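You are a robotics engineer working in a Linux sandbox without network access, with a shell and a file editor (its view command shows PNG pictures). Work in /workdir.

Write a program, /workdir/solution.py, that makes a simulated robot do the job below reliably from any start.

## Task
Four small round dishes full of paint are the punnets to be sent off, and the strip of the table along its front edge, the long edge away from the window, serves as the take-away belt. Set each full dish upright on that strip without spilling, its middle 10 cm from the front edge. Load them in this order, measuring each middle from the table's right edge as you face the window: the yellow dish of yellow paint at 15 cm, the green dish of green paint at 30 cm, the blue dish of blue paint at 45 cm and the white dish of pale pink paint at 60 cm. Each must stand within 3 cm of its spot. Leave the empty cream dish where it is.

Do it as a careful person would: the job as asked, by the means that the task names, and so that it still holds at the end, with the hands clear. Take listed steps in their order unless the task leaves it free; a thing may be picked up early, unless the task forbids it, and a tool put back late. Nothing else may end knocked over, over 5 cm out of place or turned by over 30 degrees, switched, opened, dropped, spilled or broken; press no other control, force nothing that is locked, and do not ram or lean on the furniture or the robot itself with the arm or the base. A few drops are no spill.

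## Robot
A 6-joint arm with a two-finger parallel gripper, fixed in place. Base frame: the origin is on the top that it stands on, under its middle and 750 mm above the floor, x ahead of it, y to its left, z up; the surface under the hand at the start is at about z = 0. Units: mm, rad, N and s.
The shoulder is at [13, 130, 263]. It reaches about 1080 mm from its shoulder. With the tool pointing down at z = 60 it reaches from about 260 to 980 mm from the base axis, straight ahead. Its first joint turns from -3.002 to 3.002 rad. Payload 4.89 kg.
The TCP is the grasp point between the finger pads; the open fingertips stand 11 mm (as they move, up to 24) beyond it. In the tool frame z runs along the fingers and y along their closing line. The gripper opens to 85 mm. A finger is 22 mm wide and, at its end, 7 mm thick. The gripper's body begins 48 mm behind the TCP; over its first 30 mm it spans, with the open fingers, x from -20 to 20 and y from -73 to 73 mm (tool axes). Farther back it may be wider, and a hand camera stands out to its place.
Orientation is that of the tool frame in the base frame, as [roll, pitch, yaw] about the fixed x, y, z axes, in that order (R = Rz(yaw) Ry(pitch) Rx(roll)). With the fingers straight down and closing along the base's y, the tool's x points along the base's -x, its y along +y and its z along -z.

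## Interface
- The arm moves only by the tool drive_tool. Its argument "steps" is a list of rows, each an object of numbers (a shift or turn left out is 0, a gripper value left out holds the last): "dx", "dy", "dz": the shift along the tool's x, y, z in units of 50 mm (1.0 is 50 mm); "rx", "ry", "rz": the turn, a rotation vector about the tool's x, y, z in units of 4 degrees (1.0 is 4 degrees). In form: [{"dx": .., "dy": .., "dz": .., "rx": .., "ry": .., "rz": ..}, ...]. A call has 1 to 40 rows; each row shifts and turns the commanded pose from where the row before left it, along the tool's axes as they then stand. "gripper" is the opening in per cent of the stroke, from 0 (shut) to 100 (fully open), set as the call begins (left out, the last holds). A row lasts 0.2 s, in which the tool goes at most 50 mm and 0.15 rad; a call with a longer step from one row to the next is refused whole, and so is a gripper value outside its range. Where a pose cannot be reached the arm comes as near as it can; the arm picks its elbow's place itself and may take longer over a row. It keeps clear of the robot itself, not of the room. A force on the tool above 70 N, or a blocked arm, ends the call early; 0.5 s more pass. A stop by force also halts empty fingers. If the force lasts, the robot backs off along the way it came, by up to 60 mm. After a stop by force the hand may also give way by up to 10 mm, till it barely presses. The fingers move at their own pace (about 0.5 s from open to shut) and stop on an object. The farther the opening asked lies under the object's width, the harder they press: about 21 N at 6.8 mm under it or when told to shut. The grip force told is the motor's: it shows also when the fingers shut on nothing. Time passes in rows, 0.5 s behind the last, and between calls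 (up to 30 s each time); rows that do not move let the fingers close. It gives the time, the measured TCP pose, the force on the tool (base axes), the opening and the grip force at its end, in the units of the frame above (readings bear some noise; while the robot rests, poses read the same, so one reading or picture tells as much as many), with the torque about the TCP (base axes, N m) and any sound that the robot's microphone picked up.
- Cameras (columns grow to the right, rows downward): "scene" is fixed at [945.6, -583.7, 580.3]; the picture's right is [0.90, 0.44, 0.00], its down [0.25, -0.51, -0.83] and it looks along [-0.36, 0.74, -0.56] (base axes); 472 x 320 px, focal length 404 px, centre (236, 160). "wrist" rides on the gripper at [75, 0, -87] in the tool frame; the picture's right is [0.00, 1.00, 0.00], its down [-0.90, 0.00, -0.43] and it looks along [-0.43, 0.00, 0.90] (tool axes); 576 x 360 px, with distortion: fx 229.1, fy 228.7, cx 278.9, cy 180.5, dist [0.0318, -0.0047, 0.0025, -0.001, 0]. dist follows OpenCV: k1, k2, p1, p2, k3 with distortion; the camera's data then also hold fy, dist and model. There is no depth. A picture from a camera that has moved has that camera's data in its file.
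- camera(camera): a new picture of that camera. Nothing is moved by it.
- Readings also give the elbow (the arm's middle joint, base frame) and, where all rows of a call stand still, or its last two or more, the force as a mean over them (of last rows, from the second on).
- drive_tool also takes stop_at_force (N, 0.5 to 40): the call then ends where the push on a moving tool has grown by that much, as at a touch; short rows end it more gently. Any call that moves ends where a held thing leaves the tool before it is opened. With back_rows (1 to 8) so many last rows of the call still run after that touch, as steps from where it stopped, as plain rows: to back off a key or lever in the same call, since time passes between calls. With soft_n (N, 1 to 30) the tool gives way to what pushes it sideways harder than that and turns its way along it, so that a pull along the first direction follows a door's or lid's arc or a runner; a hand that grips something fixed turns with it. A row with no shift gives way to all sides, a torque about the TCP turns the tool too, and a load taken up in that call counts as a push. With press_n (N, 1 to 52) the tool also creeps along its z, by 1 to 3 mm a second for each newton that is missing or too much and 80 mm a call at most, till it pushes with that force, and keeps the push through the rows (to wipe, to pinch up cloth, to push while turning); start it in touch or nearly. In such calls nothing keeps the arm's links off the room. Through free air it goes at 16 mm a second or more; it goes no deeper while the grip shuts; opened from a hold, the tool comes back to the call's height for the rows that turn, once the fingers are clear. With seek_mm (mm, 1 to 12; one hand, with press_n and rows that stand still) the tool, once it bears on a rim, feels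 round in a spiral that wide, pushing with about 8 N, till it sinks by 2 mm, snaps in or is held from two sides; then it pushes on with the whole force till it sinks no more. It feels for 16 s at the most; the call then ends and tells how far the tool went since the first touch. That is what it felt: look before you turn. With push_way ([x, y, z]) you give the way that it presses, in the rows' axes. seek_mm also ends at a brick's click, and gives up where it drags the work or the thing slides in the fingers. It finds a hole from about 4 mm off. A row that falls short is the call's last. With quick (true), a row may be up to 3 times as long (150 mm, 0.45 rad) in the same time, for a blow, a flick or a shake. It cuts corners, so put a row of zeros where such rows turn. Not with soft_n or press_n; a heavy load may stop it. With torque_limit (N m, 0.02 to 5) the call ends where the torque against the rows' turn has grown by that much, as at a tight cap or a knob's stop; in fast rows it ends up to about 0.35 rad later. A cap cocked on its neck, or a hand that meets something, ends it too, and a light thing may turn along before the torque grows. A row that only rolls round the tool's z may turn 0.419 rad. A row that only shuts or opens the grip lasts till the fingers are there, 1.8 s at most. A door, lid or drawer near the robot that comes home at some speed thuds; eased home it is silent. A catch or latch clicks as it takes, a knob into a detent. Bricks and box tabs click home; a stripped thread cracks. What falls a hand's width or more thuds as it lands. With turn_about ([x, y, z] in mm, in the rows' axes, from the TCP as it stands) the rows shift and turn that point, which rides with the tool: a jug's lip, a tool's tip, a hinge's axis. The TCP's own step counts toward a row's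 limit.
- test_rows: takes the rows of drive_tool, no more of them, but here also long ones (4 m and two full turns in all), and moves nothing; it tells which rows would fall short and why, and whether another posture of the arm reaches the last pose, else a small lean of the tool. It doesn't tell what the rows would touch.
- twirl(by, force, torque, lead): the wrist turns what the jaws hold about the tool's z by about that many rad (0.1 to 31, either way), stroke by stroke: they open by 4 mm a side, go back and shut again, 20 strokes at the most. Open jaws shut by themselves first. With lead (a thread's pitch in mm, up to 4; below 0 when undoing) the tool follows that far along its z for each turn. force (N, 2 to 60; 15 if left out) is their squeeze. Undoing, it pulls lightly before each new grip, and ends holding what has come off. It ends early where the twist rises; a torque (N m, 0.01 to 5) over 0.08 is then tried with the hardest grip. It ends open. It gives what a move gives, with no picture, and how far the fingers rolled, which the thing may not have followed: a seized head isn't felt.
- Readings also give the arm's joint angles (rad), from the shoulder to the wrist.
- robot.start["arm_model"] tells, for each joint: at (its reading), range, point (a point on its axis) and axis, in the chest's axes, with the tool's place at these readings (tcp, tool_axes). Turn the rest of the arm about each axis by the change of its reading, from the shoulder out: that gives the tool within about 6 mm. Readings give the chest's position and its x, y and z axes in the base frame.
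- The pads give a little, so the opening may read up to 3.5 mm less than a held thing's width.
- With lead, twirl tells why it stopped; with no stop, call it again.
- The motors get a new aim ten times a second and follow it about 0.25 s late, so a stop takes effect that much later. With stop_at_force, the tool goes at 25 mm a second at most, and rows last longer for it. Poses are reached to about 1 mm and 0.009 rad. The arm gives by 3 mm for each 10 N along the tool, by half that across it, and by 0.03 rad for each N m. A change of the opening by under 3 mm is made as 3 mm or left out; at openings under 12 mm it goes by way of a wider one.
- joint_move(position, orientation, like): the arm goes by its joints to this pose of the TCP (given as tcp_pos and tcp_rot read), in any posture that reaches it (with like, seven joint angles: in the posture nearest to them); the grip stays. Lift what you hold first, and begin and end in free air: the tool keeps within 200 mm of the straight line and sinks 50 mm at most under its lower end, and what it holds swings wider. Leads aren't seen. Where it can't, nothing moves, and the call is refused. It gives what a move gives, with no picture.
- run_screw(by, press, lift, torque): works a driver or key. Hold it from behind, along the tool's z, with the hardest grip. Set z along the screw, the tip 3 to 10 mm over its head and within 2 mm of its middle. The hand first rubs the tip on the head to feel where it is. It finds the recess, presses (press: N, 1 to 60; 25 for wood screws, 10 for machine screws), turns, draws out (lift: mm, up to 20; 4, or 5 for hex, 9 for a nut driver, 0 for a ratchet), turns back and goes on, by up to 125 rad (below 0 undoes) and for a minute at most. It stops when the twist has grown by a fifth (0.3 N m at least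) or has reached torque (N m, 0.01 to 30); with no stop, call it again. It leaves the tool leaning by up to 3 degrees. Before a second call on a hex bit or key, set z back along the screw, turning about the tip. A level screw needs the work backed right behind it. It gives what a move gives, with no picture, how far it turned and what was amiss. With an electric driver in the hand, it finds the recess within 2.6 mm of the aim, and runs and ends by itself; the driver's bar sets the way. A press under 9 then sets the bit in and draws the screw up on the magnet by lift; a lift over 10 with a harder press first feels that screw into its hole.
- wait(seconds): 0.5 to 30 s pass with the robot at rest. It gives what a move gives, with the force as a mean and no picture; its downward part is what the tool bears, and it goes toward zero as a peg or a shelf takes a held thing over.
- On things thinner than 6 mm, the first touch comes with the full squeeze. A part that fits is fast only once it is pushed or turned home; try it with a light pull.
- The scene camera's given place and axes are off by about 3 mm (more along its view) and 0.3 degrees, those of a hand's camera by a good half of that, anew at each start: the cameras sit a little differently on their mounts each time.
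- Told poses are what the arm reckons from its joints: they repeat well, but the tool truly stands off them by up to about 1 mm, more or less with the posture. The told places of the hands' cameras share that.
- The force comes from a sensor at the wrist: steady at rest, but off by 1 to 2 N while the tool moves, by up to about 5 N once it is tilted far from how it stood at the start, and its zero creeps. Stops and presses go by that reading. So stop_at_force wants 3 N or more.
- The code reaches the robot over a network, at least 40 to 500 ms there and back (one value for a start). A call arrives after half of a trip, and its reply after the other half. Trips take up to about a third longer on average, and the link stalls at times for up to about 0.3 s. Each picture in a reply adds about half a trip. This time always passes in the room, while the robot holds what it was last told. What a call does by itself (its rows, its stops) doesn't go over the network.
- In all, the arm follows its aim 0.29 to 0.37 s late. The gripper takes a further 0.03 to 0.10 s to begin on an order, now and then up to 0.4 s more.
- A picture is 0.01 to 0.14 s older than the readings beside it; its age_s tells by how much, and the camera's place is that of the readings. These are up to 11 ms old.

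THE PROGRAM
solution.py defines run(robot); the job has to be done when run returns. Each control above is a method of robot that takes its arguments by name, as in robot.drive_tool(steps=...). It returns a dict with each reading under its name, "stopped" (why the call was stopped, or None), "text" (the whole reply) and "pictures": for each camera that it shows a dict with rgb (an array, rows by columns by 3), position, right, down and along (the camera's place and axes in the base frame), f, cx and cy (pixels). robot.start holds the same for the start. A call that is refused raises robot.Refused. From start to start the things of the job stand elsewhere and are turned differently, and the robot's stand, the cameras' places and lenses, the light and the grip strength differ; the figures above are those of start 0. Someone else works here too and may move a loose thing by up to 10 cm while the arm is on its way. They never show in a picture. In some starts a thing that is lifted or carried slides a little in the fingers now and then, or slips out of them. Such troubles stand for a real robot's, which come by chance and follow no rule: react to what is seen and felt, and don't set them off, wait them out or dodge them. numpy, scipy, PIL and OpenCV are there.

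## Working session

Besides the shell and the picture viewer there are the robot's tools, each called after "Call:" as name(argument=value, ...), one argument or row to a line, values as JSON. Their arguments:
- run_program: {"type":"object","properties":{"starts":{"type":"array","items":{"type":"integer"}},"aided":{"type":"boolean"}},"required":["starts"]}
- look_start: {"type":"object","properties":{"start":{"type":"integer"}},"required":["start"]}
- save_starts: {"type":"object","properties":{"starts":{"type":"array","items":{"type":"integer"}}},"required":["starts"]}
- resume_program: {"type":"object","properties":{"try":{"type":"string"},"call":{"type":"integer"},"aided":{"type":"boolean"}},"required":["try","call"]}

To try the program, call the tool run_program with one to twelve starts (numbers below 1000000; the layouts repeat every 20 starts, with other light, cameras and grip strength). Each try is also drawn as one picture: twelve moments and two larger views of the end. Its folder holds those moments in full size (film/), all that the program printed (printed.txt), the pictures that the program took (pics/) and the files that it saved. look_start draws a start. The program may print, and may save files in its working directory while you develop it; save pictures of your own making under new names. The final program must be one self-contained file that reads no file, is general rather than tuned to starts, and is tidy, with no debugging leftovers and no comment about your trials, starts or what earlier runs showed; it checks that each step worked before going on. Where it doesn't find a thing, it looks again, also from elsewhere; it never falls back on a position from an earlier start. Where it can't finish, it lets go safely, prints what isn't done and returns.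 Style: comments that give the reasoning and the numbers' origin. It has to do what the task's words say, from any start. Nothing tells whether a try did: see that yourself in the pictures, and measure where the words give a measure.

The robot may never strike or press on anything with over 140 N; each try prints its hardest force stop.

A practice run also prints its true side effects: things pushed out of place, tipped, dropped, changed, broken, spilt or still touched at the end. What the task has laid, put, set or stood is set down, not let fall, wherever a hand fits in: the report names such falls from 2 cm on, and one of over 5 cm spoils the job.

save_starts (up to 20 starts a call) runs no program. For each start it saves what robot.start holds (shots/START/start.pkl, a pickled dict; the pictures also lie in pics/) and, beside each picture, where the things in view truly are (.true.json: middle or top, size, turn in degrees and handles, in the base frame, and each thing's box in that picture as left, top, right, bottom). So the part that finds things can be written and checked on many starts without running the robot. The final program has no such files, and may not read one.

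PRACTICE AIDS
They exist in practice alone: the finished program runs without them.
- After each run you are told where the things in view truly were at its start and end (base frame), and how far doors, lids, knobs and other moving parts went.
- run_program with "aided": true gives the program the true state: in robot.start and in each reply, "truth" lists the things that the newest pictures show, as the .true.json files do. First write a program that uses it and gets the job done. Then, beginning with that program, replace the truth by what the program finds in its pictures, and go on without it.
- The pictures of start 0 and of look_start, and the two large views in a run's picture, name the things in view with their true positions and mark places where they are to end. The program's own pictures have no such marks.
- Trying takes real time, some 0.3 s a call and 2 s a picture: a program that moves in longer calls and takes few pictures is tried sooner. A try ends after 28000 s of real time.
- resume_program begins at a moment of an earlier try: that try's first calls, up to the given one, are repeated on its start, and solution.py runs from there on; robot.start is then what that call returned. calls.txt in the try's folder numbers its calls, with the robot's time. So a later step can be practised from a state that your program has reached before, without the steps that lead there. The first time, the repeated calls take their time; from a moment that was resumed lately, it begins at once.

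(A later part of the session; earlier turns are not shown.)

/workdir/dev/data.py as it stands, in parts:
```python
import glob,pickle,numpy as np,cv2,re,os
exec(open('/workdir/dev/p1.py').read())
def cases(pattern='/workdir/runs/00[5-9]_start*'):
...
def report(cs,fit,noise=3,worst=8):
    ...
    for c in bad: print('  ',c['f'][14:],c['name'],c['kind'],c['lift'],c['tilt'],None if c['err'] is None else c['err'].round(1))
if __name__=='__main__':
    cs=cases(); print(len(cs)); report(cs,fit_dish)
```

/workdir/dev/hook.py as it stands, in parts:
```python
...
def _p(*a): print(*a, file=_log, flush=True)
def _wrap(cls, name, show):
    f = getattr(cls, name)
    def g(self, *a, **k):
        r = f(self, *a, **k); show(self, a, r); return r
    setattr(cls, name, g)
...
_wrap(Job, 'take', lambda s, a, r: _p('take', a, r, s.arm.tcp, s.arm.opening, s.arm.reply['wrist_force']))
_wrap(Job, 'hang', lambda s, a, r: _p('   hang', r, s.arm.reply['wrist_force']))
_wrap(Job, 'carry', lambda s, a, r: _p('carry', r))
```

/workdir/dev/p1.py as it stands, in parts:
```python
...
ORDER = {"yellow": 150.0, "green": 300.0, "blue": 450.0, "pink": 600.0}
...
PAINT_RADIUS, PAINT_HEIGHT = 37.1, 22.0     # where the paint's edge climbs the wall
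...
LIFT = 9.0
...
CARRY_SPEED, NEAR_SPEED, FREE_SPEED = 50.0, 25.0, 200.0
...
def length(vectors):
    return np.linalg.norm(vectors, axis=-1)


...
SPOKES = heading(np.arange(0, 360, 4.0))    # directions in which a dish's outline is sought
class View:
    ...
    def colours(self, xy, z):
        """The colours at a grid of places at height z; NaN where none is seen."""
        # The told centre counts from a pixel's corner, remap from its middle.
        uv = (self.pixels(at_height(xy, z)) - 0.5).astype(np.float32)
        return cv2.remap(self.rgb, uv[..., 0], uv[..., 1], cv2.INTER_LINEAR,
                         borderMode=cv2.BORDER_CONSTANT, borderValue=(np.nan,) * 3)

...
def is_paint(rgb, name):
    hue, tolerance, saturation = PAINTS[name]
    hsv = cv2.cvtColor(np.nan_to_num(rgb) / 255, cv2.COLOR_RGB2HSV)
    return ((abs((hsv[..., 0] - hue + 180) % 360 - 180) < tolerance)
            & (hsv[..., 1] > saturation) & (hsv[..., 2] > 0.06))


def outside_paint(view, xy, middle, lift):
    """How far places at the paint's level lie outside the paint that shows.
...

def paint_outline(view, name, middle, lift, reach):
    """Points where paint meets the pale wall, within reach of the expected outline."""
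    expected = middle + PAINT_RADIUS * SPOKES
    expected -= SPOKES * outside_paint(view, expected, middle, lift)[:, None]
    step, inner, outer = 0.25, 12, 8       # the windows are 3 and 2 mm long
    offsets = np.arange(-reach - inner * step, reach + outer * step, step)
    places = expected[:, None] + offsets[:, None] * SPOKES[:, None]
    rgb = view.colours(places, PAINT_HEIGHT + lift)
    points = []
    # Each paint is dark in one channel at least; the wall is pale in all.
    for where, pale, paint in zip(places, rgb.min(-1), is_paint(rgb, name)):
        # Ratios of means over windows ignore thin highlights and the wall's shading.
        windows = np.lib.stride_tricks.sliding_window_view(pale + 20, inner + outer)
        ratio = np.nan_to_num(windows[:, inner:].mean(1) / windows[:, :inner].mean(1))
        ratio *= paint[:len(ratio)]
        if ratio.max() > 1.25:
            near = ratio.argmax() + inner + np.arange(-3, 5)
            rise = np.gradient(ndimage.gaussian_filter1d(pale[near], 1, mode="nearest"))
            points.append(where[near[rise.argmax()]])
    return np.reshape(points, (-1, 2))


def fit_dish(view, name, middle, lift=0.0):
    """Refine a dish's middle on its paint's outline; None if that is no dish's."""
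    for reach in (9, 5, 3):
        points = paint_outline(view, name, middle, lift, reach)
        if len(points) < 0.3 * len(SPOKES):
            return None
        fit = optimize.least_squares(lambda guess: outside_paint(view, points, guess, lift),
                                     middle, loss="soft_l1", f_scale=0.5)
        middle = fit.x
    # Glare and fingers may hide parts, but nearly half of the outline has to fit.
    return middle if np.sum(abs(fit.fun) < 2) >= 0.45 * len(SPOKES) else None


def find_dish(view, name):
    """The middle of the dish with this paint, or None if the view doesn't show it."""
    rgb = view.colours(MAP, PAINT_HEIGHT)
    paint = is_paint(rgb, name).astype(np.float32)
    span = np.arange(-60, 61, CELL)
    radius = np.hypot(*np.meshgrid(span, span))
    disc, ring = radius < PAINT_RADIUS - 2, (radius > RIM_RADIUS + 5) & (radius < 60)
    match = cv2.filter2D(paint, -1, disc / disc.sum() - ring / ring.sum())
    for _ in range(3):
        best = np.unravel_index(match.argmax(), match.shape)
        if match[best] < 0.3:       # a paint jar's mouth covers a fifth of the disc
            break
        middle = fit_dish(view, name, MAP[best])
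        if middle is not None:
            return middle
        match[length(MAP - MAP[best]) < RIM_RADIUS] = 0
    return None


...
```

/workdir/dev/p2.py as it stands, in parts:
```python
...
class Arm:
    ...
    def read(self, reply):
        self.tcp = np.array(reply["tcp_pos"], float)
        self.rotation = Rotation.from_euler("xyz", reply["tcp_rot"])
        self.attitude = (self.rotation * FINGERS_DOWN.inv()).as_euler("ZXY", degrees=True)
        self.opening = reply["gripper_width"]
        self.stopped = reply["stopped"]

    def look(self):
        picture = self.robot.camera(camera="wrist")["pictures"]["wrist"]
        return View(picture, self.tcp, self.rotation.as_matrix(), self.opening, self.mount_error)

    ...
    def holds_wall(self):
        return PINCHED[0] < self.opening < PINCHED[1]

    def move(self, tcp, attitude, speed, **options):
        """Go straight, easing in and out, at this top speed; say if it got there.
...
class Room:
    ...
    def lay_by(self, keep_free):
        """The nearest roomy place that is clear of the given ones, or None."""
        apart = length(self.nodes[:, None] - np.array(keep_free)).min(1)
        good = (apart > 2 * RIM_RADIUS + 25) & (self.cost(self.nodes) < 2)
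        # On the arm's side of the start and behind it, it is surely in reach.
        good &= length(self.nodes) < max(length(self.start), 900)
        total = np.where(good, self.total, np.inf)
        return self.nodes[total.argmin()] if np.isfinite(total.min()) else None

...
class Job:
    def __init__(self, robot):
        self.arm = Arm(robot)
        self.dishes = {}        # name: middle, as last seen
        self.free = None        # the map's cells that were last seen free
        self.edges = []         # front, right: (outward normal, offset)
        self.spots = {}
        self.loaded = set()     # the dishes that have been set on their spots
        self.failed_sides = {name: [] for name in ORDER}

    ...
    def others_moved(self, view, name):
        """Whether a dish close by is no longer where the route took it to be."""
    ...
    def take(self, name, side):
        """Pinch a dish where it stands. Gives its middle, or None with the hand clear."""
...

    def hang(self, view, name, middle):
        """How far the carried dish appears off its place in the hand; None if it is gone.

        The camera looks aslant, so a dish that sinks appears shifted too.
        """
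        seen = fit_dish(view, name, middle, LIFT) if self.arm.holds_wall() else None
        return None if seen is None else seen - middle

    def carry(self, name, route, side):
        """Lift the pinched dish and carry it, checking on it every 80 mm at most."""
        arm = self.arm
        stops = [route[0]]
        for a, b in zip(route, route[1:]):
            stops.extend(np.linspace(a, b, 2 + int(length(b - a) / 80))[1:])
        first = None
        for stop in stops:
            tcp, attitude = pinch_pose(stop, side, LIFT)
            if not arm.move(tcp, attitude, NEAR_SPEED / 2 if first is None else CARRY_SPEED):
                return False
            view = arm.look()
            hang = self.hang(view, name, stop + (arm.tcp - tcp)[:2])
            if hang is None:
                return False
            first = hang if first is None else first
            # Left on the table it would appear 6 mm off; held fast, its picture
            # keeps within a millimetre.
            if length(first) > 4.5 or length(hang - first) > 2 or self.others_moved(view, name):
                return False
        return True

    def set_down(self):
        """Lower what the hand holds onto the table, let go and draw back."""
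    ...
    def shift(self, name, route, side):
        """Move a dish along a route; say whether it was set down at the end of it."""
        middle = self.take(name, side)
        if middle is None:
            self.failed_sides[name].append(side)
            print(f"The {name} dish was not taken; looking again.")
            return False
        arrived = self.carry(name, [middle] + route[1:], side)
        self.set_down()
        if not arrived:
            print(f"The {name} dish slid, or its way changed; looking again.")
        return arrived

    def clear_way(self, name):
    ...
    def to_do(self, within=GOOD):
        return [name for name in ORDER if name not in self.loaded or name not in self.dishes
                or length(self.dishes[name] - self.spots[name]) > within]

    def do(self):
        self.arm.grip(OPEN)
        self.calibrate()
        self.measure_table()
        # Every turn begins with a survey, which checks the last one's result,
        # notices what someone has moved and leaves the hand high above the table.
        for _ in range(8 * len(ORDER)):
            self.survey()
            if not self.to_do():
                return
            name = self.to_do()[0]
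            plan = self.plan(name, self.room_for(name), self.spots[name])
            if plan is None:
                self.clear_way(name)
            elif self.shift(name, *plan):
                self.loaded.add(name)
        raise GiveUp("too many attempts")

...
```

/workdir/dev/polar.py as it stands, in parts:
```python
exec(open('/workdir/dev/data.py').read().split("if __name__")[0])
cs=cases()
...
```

View /workdir/dev/show.png

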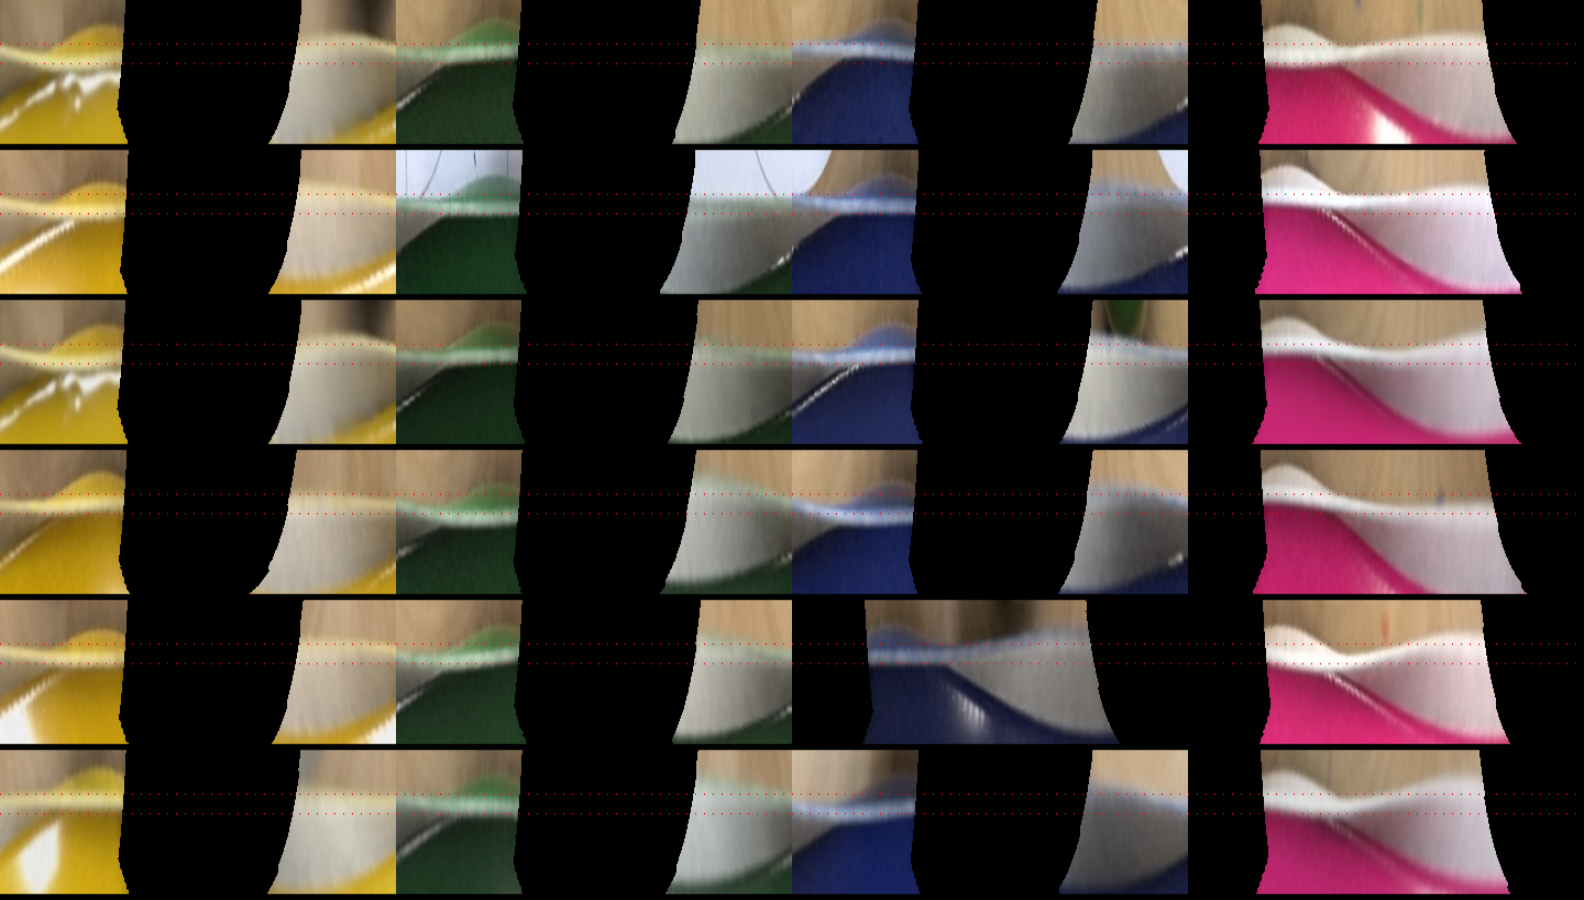

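```bash
cd /workdir && cat > dev/fit3.py <<'EOF'
exec(open('/workdir/dev/data.py').read().split("if __name__")[0])
P={}
def outline3(view,name,middle,lift,reach):
    expected = middle + PAINT_RADIUS * SPOKES
    expected -= SPOKES * outside_paint(view, expected, middle, lift)[:, None]
    step=0.25
    offsets=np.arange(-reach-4,reach+4,step)
    places=expected[:,None]+offsets[:,None]*SPOKES[:,None]
    rgb=view.colours(places,PAINT_HEIGHT+lift)
    pale=ndimage.gaussian_filter1d(rgb.min(-1),P['sig'],axis=1)+20
    n=P['n']
    rise=np.nan_to_num(np.gradient(pale,axis=1))
    ratio=np.nan_to_num(np.roll(pale,-n,1)/np.roll(pale,n,1))
    paint=ndimage.maximum_filter1d(is_paint(rgb,name),P['pw'],axis=1,origin=(P['pw']-1)//2)
    peak=(rise>=ndimage.maximum_filter1d(rise,7,axis=1))&(ratio>P['thr'])&paint&(abs(offsets)<=reach)
    return places,peak
def fit3(view,name,middle,lift=0.0):
    for reach in (9,4):
        places,peak=outline3(view,name,middle,lift,reach)
        pts=places[peak]; spoke=np.nonzero(peak)[0]
        if len(pts)<27: return None
        span=np.linspace(-reach,reach,19)
        guesses=middle+np.stack(np.meshgrid(span,span),-1).reshape(-1,1,2)
        off=outside_paint(view,pts,guesses,lift)
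        w=np.exp(-(off/P['s'])**2)
        middle=guesses[w.sum(1).argmax(),0]
    fit=optimize.least_squares(lambda g: outside_paint(view,pts,g,lift),middle,loss='cauchy',f_scale=P['fs'])
    return fit.x if len(set(spoke[abs(fit.fun)<2]))>=P['sup']*90 else None
if __name__=='__main__':
    cs=cases()
    for p in (dict(),dict(s=0.8),dict(s=2),dict(thr=1.1),dict(thr=1.3),dict(n=6),dict(pw=25),dict(sig=2)):
        P.update(dict(sig=1,n=4,pw=17,thr=1.18,s=1.3,fs=0.7,sup=0.4)); P.update(p); print(p)
        report(cs,fit3,worst=6)
EOF
time python dev/fit3.py
```

```text
{}
far       | yellow n=74 none=0 med=1.5 max=4.7 | green n=74 none=0 med=1.2 max=3.0 | blue n=74 none=0 med=1.0 max=4.1 | pink n=65 none=0 med=1.2 max=4.8
other     | yellow n=14 none=3 med=0.9 max=1.8 | green n=33 none=0 med=1.0 max=2.4 | blue n=132 none=22 med=0.8 max=2.6 | pink n=15 none=4 med=1.0 max=1.6
hover     | yellow n=34 none=0 med=0.7 max=3.3 | green n=9 none=0 med=0.6 max=1.5 | blue n=24 none=0 med=0.7 max=2.0 | pink n=11 none=0 med=0.7 max=3.0
straddle  | yellow n=13 none=0 med=1.0 max=1.7 | green n=8 none=0 med=1.0 max=1.3 | blue n=11 none=0 med=0.9 max=2.3 | pink n=9 none=0 med=0.6 max=2.7
held      | yellow n=57 none=0 med=1.0 max=6.1 | green n=45 none=0 med=0.8 max=3.1 | blue n=35 none=0 med=1.0 max=6.9 | pink n=25 none=0 med=1.0 max=2.1
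   006_start8/v033.pkl blue held 3.0 6 None
   005_start0/v037.pkl blue held 6.0 1 [-6.6 -2. ]
   005_start0/v015.pkl yellow held 6.0 1 [-5.9  1.6]
   005_start18/v015.pkl yellow held 9.0 1 [-4.2 -0.6]
   006_start2/v010.pkl yellow held 10.0 2 [ 2.2 -3.3]
   006_start3/v001.pkl yellow hover 0.0 0 [2.8 1.7]
{'s': 0.8}
far       | yellow n=74 none=0 med=1.6 max=4.8 | green n=74 none=0 med=1.3 max=3.0 | blue n=74 none=0 med=1.0 max=3.8 | pink n=65 none=0 med=1.2 max=4.8
other     | yellow n=14 none=4 med=0.9 max=1.8 | green n=33 none=0 med=1.0 max=2.4 | blue n=132 none=22 med=0.8 max=2.7 | pink n=15 none=4 med=1.0 max=1.6
hover     | yellow n=34 none=0 med=0.7 max=3.2 | green n=9 none=0 med=0.6 max=1.5 | blue n=24 none=0 med=0.8 max=2.0 | pink n=11 none=0 med=0.6 max=2.0
straddle  | yellow n=13 none=0 med=1.0 max=1.7 | green n=8 none=0 med=1.0 max=1.3 | blue n=11 none=0 med=0.9 max=2.3 | pink n=9 none=0 med=0.6 max=2.7
held      | yellow n=57 none=0 med=0.9 max=6.1 | green n=45 none=0 med=0.8 max=3.1 | blue n=35 none=0 med=1.0 max=6.9 | pink n=25 none=0 med=1.0 max=1.9
   006_start8/v033.pkl blue held 3.0 6 None
   005_start0/v037.pkl blue held 6.0 1 [-6.6 -2. ]
   005_start0/v015.pkl yellow held 6.0 1 [-5.9  1.6]
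   005_start18/v015.pkl yellow held 9.0 1 [-4.2 -0.6]
   006_start2/v010.pkl yellow held 10.0 2 [ 2.2 -3.3]
   006_start3/v001.pkl yellow hover 0.0 0 [2.7 1.6]
{'s': 2}
far       | yellow n=74 none=0 med=1.5 max=4.5 | green n=74 none=0 med=1.3 max=3.0 | blue n=74 none=0 med=1.0 max=4.1 | pink n=65 none=0 med=1.2 max=4.8
other     | yellow n=14 none=4 med=0.9 max=1.8 | green n=33 none=0 med=1.0 max=2.4 | blue n=132 none=23 med=0.8 max=2.6 | pink n=15 none=4 med=1.0 max=1.5
hover     | yellow n=34 none=0 med=0.7 max=3.3 | green n=9 none=0 med=0.6 max=1.5 | blue n=24 none=0 med=0.7 max=2.1 | pink n=11 none=0 med=0.7 max=2.8
straddle  | yellow n=13 none=0 med=1.0 max=1.7 | green n=8 none=0 med=1.0 max=1.3 | blue n=11 none=0 med=0.9 max=2.3 | pink n=9 none=0 med=0.6 max=2.8
held      | yellow n=57 none=0 med=0.9 max=6.1 | green n=45 none=0 med=0.8 max=3.1 | blue n=35 none=0 med=0.9 max=6.9 | pink n=25 none=0 med=1.0 max=1.8
   006_start8/v033.pkl blue held 3.0 6 None
   005_start0/v037.pkl blue held 6.0 1 [-6.6 -2. ]
   005_start0/v015.pkl yellow held 6.0 1 [-5.9  1.6]
   005_start18/v015.pkl yellow held 9.0 1 [-4.2 -0.6]
   006_start2/v010.pkl yellow held 10.0 2 [ 2.2 -3.3]
   006_start3/v001.pkl yellow hover 0.0 0 [2.8 1.7]
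{'thr': 1.1}
far       | yellow n=74 none=0 med=1.5 max=4.7 | green n=74 none=0 med=1.1 max=3.0 | blue n=74 none=0 med=1.0 max=4.1 | pink n=65 none=0 med=1.2 max=4.8
other     | yellow n=14 none=4 med=0.9 max=1.8 | green n=33 none=0 med=1.0 max=2.4 | blue n=132 none=22 med=0.8 max=2.6 | pink n=15 none=4 med=1.0 max=1.6
hover     | yellow n=34 none=0 med=0.7 max=3.3 | green n=9 none=0 med=0.6 max=1.5 | blue n=24 none=0 med=0.7 max=2.0 | pink n=11 none=0 med=0.7 max=3.0
straddle  | yellow n=13 none=0 med=0.9 max=1.7 | green n=8 none=0 med=0.9 max=1.3 | blue n=11 none=0 med=0.9 max=2.2 | pink n=9 none=0 med=0.6 max=2.7
held      | yellow n=57 none=0 med=0.9 max=6.9 | green n=45 none=0 med=0.8 max=3.1 | blue n=35 none=0 med=1.0 max=6.8 | pink n=25 none=0 med=1.0 max=2.1
   006_start8/v033.pkl blue held 3.0 6 None
   005_start0/v015.pkl yellow held 6.0 1 [-6.5  2.1]
   005_start0/v037.pkl blue held 6.0 1 [-6.5 -2. ]
   006_start2/v010.pkl yellow held 10.0 2 [-4.4  2.4]
   005_start18/v015.pkl yellow held 9.0 1 [-4.3 -0.6]
   006_start3/v001.pkl yellow hover 0.0 0 [2.8 1.7]
{'thr': 1.3}
far       | yellow n=74 none=0 med=1.5 max=4.6 | green n=74 none=0 med=1.2 max=3.0 | blue n=74 none=0 med=1.1 max=4.1 | pink n=65 none=0 med=1.2 max=4.8
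other     | yellow n=14 none=4 med=0.9 max=1.8 | green n=33 none=0 med=1.0 max=2.4 | blue n=132 none=22 med=0.8 max=2.7 | pink n=15 none=4 med=1.0 max=1.6
hover     | yellow n=34 none=0 med=0.7 max=3.2 | green n=9 none=0 med=0.5 max=1.5 | blue n=24 none=0 med=0.7 max=2.0 | pink n=11 none=0 med=0.7 max=3.0
straddle  | yellow n=13 none=0 med=1.0 max=1.7 | green n=8 none=0 med=1.0 max=1.3 | blue n=11 none=0 med=1.1 max=2.3 | pink n=9 none=0 med=0.6 max=2.7
held      | yellow n=57 none=0 med=1.0 max=5.8 | green n=45 none=0 med=0.8 max=3.1 | blue n=35 none=0 med=1.0 max=6.8 | pink n=25 none=0 med=1.0 max=2.1
   006_start8/v033.pkl blue held 3.0 6 None
   005_start0/v037.pkl blue held 6.0 1 [-6.5 -2. ]
   005_start0/v015.pkl yellow held 6.0 1 [-5.7  1.2]
   005_start18/v015.pkl yellow held 9.0 1 [-4.2 -0.7]
   006_start2/v010.pkl yellow held 10.0 2 [ 2.3 -3.2]
   006_start3/v001.pkl yellow hover 0.0 0 [2.7 1.7]
{'n': 6}
far       | yellow n=74 none=0 med=1.5 max=4.7 | green n=74 none=0 med=1.1 max=3.0 | blue n=74 none=0 med=1.0 max=4.1 | pink n=65 none=0 med=1.2 max=4.8
other     | yellow n=14 none=4 med=0.9 max=1.8 | green n=33 none=0 med=0.9 max=2.3 | blue n=132 none=23 med=0.9 max=2.6 | pink n=15 none=4 med=1.0 max=1.6
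hover     | yellow n=34 none=0 med=0.7 max=3.3 | green n=9 none=0 med=0.6 max=1.5 | blue n=24 none=0 med=0.7 max=2.0 | pink n=11 none=0 med=0.7 max=3.0
straddle  | yellow n=13 none=0 med=1.1 max=1.7 | green n=8 none=0 med=1.0 max=1.3 | blue n=11 none=0 med=1.0 max=2.3 | pink n=9 none=0 med=0.6 max=2.6
held      | yellow n=57 none=0 med=1.0 max=6.0 | green n=45 none=0 med=0.8 max=3.1 | blue n=35 none=0 med=1.0 max=6.8 | pink n=25 none=0 med=1.0 max=2.1
   006_start8/v033.pkl blue held 3.0 6 None
   005_start0/v037.pkl blue held 6.0 1 [-6.5 -2. ]
   005_start0/v015.pkl yellow held 6.0 1 [-5.8  1.3]
   005_start18/v015.pkl yellow held 9.0 1 [-4.2 -0.7]
   006_start2/v010.pkl yellow held 10.0 2 [ 2.2 -3.3]
   006_start3/v001.pkl yellow hover 0.0 0 [2.8 1.7]
{'pw': 25}
far       | yellow n=74 none=0 med=1.7 max=5.1 | green n=74 none=0 med=1.2 max=3.1 | blue n=74 none=0 med=1.1 max=4.1 | pink n=65 none=0 med=1.2 max=4.8
other     | yellow n=14 none=3 med=0.9 max=1.8 | green n=33 none=0 med=1.0 max=2.4 | blue n=132 none=22 med=0.8 max=2.6 | pink n=15 none=4 med=1.0 max=1.6
hover     | yellow n=34 none=0 med=0.6 max=3.2 | green n=9 none=0 med=0.5 max=1.5 | blue n=24 none=0 med=0.7 max=2.0 | pink n=11 none=0 med=0.7 max=3.0
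straddle  | yellow n=13 none=0 med=1.0 max=1.7 | green n=8 none=0 med=1.0 max=1.3 | blue n=11 none=0 med=0.9 max=2.3 | pink n=9 none=0 med=0.6 max=2.7
held      | yellow n=57 none=0 med=1.0 max=6.1 | green n=45 none=0 med=0.8 max=3.1 | blue n=35 none=0 med=1.0 max=6.8 | pink n=25 none=0 med=1.0 max=2.1
   006_start8/v033.pkl blue held 3.0 6 None
   005_start0/v037.pkl blue held 6.0 1 [-6.6 -2. ]
   005_start0/v015.pkl yellow held 6.0 1 [-5.9  1.6]
   006_start3/v001.pkl yellow hover 0.0 0 [2.8 1.7]
   006_start3/v020.pkl green held 10.0 1 [ 2.7 -1.5]
   006_start3/v032.pkl pink hover 0.0 0 [2.4 1.7]
{'sig': 2}
far       | yellow n=74 none=0 med=1.7 max=4.4 | green n=74 none=0 med=1.1 max=3.1 | blue n=74 none=0 med=1.1 max=4.0 | pink n=65 none=0 med=1.2 max=5.0
other     | yellow n=14 none=4 med=1.0 max=1.7 | green n=33 none=0 med=1.0 max=2.3 | blue n=132 none=23 med=0.8 max=2.7 | pink n=15 none=4 med=1.1 max=1.7
hover     | yellow n=34 none=0 med=0.6 max=3.3 | green n=9 none=0 med=0.5 max=1.4 | blue n=24 none=0 med=0.7 max=2.0 | pink n=11 none=0 med=0.7 max=2.9
straddle  | yellow n=13 none=0 med=0.9 max=1.7 | green n=8 none=0 med=1.0 max=1.2 | blue n=11 none=0 med=0.9 max=2.3 | pink n=9 none=0 med=0.6 max=2.8
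held      | yellow n=57 none=0 med=0.9 max=5.8 | green n=45 none=0 med=0.8 max=3.1 | blue n=35 none=0 med=1.0 max=6.9 | pink n=25 none=0 med=0.9 max=1.7
   006_start8/v033.pkl blue held 3.0 6 None
   005_start0/v037.pkl blue held 6.0 1 [-6.6 -2. ]
   005_start0/v015.pkl yellow held 6.0 1 [-5.7  1.2]
   005_start18/v015.pkl yellow held 9.0 1 [-4.3 -0.7]
   006_start2/v010.pkl yellow held 10.0 2 [ 2.3 -3.3]
   006_start3/v001.pkl yellow hover 0.0 0 [2.8 1.8]
real	0m48.274s
user	0m45.868s
sys	0m2.581s
```

```bash
cd /workdir && cp dev/p1.py dev/p1_v1.py && cp dev/p2.py dev/p2_v1.py && python - <<'EOF'
s=open('dev/p1.py').read()
a=s.index('def paint_outline'); b=s.index('def find_dish')
new='''def paint_outline(view, name, middle, lift, reach):
    """Points where paint meets something pale, within reach of the expected outline.

    A spoke may have several: the lamp glints where the paint climbs the wall.
    """
    expected = middle + PAINT_RADIUS * SPOKES
    expected -= SPOKES * outside_paint(view, expected, middle, lift)[:, None]
    offsets = np.arange(-reach - 4, reach + 4, 0.25)
    places = expected[:, None] + offsets[:, None] * SPOKES[:, None]
    rgb = view.colours(places, PAINT_HEIGHT + lift)
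    # Each paint is dark in one channel at least; the wall is pale in all.
    pale = ndimage.gaussian_filter1d(rgb.min(-1), 1) + 20
    rise = np.nan_to_num(np.gradient(pale, axis=1))
    steepest = rise >= ndimage.maximum_filter1d(rise, 7)
    # A step is a fifth paler over 2 mm, with paint in the 6 mm before it: a glint is narrower.
    paler = np.roll(pale, -4, 1) > 1.2 * np.roll(pale, 4, 1)
    after_paint = ndimage.maximum_filter1d(is_paint(rgb, name), 25, origin=12)
    return places[steepest & paler & after_paint & (abs(offsets) <= reach)]


def fit_dish(view, name, middle, lift=0.0):
    """Refine a dish's middle on its paint's outline; None if that is no dish's."""
    # Glare and fingers may hide parts, but two fifths of the outline have to fit.
    needed = 0.4 * len(SPOKES)
    for reach in (9, 4):
        points = paint_outline(view, name, middle, lift, reach)
        if len(points) < needed:
            return None
        # The points vote, since a glint's arc would lead a plain fit astray.
        span = np.linspace(-reach, reach, 19)
        guesses = middle + np.stack(np.meshgrid(span, span), -1).reshape(-1, 1, 2)
        votes = np.exp(-outside_paint(view, points, guesses, lift) ** 2).sum(1)
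        middle = guesses[votes.argmax(), 0]
    fit = optimize.least_squares(lambda guess: outside_paint(view, points, guess, lift),
                                 middle, loss="cauchy", f_scale=0.7)
    return fit.x if np.sum(abs(fit.fun) < 2) >= needed else None


'''
open('dev/p1.py','w').write(s[:a]+new+s[b:])
EOF
python dev/data.py
cat > dev/finds.py <<'EOF'
# find_dish on all saved views: misses and false finds
exec(open('/workdir/dev/data.py').read().split("if __name__")[0])
import collections,sys
res=collections.defaultdict(list)
cs=cases(); by=collections.defaultdict(dict)
for c in cs: by[c['f']][c['name']]=c
for f,d in by.items():
    v=next(iter(d.values()))['view']
    for n in ORDER:
        r=find_dish(v,n)
        if n in d:
            c=d[n]
            if c['kind']=='held': continue
            e=None if r is None else length(r-c['m'])
            res[c['kind'],n].append(e)
            if (e is None and c['kind']!='other') or (e is not None and e>6): print(f[14:],n,c['kind'],e)
        elif r is not None:
            res['unlisted',n].append(length(r-v.eye[:2]))
for k in sorted(res):
    e=[x for x in res[k] if x is not None]
    print(k,len(res[k]),'none',len(res[k])-len(e),'min %.1f max %.1f'%(min(e),max(e)))
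EOF
python dev/finds.py
```

```text
763
far       | yellow n=74 none=0 med=1.7 max=5.3 | green n=74 none=0 med=1.2 max=3.1 | blue n=74 none=0 med=1.1 max=3.8 | pink n=65 none=0 med=1.2 max=4.8
other     | yellow n=14 none=4 med=0.9 max=1.8 | green n=33 none=0 med=1.0 max=2.4 | blue n=132 none=17 med=0.8 max=2.6 | pink n=15 none=4 med=1.0 max=1.6
hover     | yellow n=34 none=0 med=0.6 max=3.2 | green n=9 none=0 med=0.5 max=1.5 | blue n=24 none=0 med=0.7 max=2.0 | pink n=11 none=0 med=0.6 max=2.0
straddle  | yellow n=13 none=0 med=1.0 max=1.7 | green n=8 none=0 med=1.0 max=1.3 | blue n=11 none=0 med=0.9 max=2.3 | pink n=9 none=0 med=0.6 max=2.7
held      | yellow n=57 none=0 med=1.0 max=6.0 | green n=45 none=0 med=0.8 max=3.1 | blue n=35 none=0 med=1.0 max=6.9 | pink n=25 none=0 med=1.0 max=1.8
   006_start8/v033.pkl blue held 3.0 6 None
   005_start0/v037.pkl blue held 6.0 1 [-6.6 -2. ]
   005_start0/v015.pkl yellow held 6.0 1 [-5.9  1.5]
   006_start2/v010.pkl yellow held 10.0 2 [ 2.3 -3.2]
   006_start3/v001.pkl yellow hover 0.0 0 [2.7 1.6]
   006_start3/v020.pkl green held 10.0 1 [ 2.7 -1.5]
   006_start3/v027.pkl blue held 10.0 2 [ 2.9 -0.7]
   006_start3/v029.pkl blue held 10.0 2 [ 2.8 -0.3]
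006_start2/v013.pkl yellow straddle None
006_start9/v006.pkl yellow far None
('far', 'blue') 74 none 0 min 0.1 max 4.0
('far', 'green') 74 none 0 min 0.2 max 3.2
('far', 'pink') 65 none 0 min 0.1 max 5.2
('far', 'yellow') 74 none 1 min 0.2 max 5.2
('hover', 'blue') 24 none 0 min 0.1 max 2.0
('hover', 'green') 9 none 0 min 0.1 max 1.5
('hover', 'pink') 11 none 0 min 0.3 max 2.5
('hover', 'yellow') 34 none 0 min 0.2 max 3.3
('other', 'blue') 132 none 45 min 0.1 max 2.6
('other', 'green') 33 none 12 min 0.1 max 2.3
('other', 'pink') 15 none 4 min 0.0 max 1.5
('other', 'yellow') 14 none 5 min 0.3 max 1.8
('straddle', 'blue') 11 none 0 min 0.3 max 2.3
('straddle', 'green') 8 none 0 min 0.2 max 1.3
('straddle', 'pink') 9 none 0 min 0.2 max 3.0
('straddle', 'yellow') 13 none 1 min 0.1 max 1.6
('unlisted', 'blue') 9 none 0 min 220.9 max 283.2
('unlisted', 'green') 6 none 0 min 217.8 max 363.4
('unlisted', 'pink') 4 none 0 min 225.2 max 295.5
('unlisted', 'yellow') 10 none 0 min 222.9 max 306.8
```

```bash
cd /workdir && python - <<'EOF'
s=open('dev/p2.py').read()
def rep(a,b):
    global s
    assert s.count(a)==1,a
    s=s.replace(a,b)
rep('''        self.loaded = set()     # the dishes that have been set on their spots
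''','''        self.begun = set()      # the dishes that have been carried in their turn
''')
rep('''        """Move a dish along a route; say whether it was set down at the end of it."""
        middle = self.take(name, side)
        if middle is None:
            self.failed_sides[name].append(side)
            print(f"The {name} dish was not taken; looking again.")
            return False
        arrived = self.carry(name, [middle] + route[1:], side)
        self.set_down()
        if not arrived:
            print(f"The {name} dish slid, or its way changed; looking again.")
        return arrived
''','''        """Move a dish along a route, as far as all goes well; say whether it was taken."""
        middle = self.take(name, side)
        if middle is None:
            trouble = "was not where expected, or not pinched"
        else:
            trouble = self.carry(name, [middle] + route[1:], side)
            self.set_down()
        if trouble:
            # Another side gives another grip, and another view past any glare.
            self.failed_sides[name].append(side)
            print(f"The {name} dish {trouble}; looking again.")
        return middle is not None
''')
rep('''        """Lift the pinched dish and carry it, checking on it every 80 mm at most."""
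''','''        """Lift the pinched dish and carry it, checking on it every 80 mm at most.

        Gives None when it is over the route's end, else what cut the way short.
        """
''')
rep('''            if not arm.move(tcp, attitude, NEAR_SPEED / 2 if first is None else CARRY_SPEED):
                return False
            view = arm.look()
            hang = self.hang(view, name, stop + (arm.tcp - tcp)[:2])
            if hang is None:
                return False
            first = hang if first is None else first
            # Left on the table it would appear 6 mm off; held fast, its picture
            # keeps within a millimetre.
            if length(first) > 4.5 or length(hang - first) > 2 or self.others_moved(view, name):
                return False
        return True
''','''            there = arm.move(tcp, attitude, NEAR_SPEED / 2 if first is None else CARRY_SPEED)
            if not arm.holds_wall():
                return "slipped out of the fingers"
            if not there:
                return "was held up on its way"
            view = arm.look()
            expected = stop + (arm.tcp - tcp)[:2]
            seen = fit_dish(view, name, expected, LIFT)
            if seen is None:
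                return "doesn't show level in the fingers"
            # The camera looks aslant, so a dish that sinks appears shifted too: by
            # 6 mm if left on the table. Held fast, its picture keeps within 1.5 mm.
            offset = seen - expected
            first = offset if first is None else first
            if length(first) > 4.5 or length(offset - first) > 2.5:
                return "slid in the fingers"
            if self.others_moved(view, name):
                return "has a neighbour that was moved"
        return None
''')
a=s.index('    def hang('); b=s.index('    def carry(')
s=s[:a]+s[b:]
rep("name not in self.loaded or","name not in self.begun or")
rep("self.loaded.add(name)","self.begun.add(name)")
rep('''        # On the arm's side of the start and behind it, it is surely in reach.
''','''        # The arm reaches 900 mm with ease, and no farther place is sure to be in reach.
''')
open('dev/p2.py','w').write(s)
h=open('dev/hook.py').read()
h=h.replace("_wrap(Job, 'hang', lambda s, a, r: _p('   hang', r, s.arm.reply['wrist_force']))\n","""_fit = fit_dish
def fit_dish(view, name, middle, lift=0.0):
    r = _fit(view, name, middle, lift)
    if lift: _p('   hang', None if r is None else r - middle)
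    return r
""")
open('dev/hook.py','w').write(h)
EOF
cat dev/p1.py dev/p2.py dev/hook.py > solution.py && python -c "import ast;ast.parse(open('solution.py').read())" && echo ok
```

```text
ok
```

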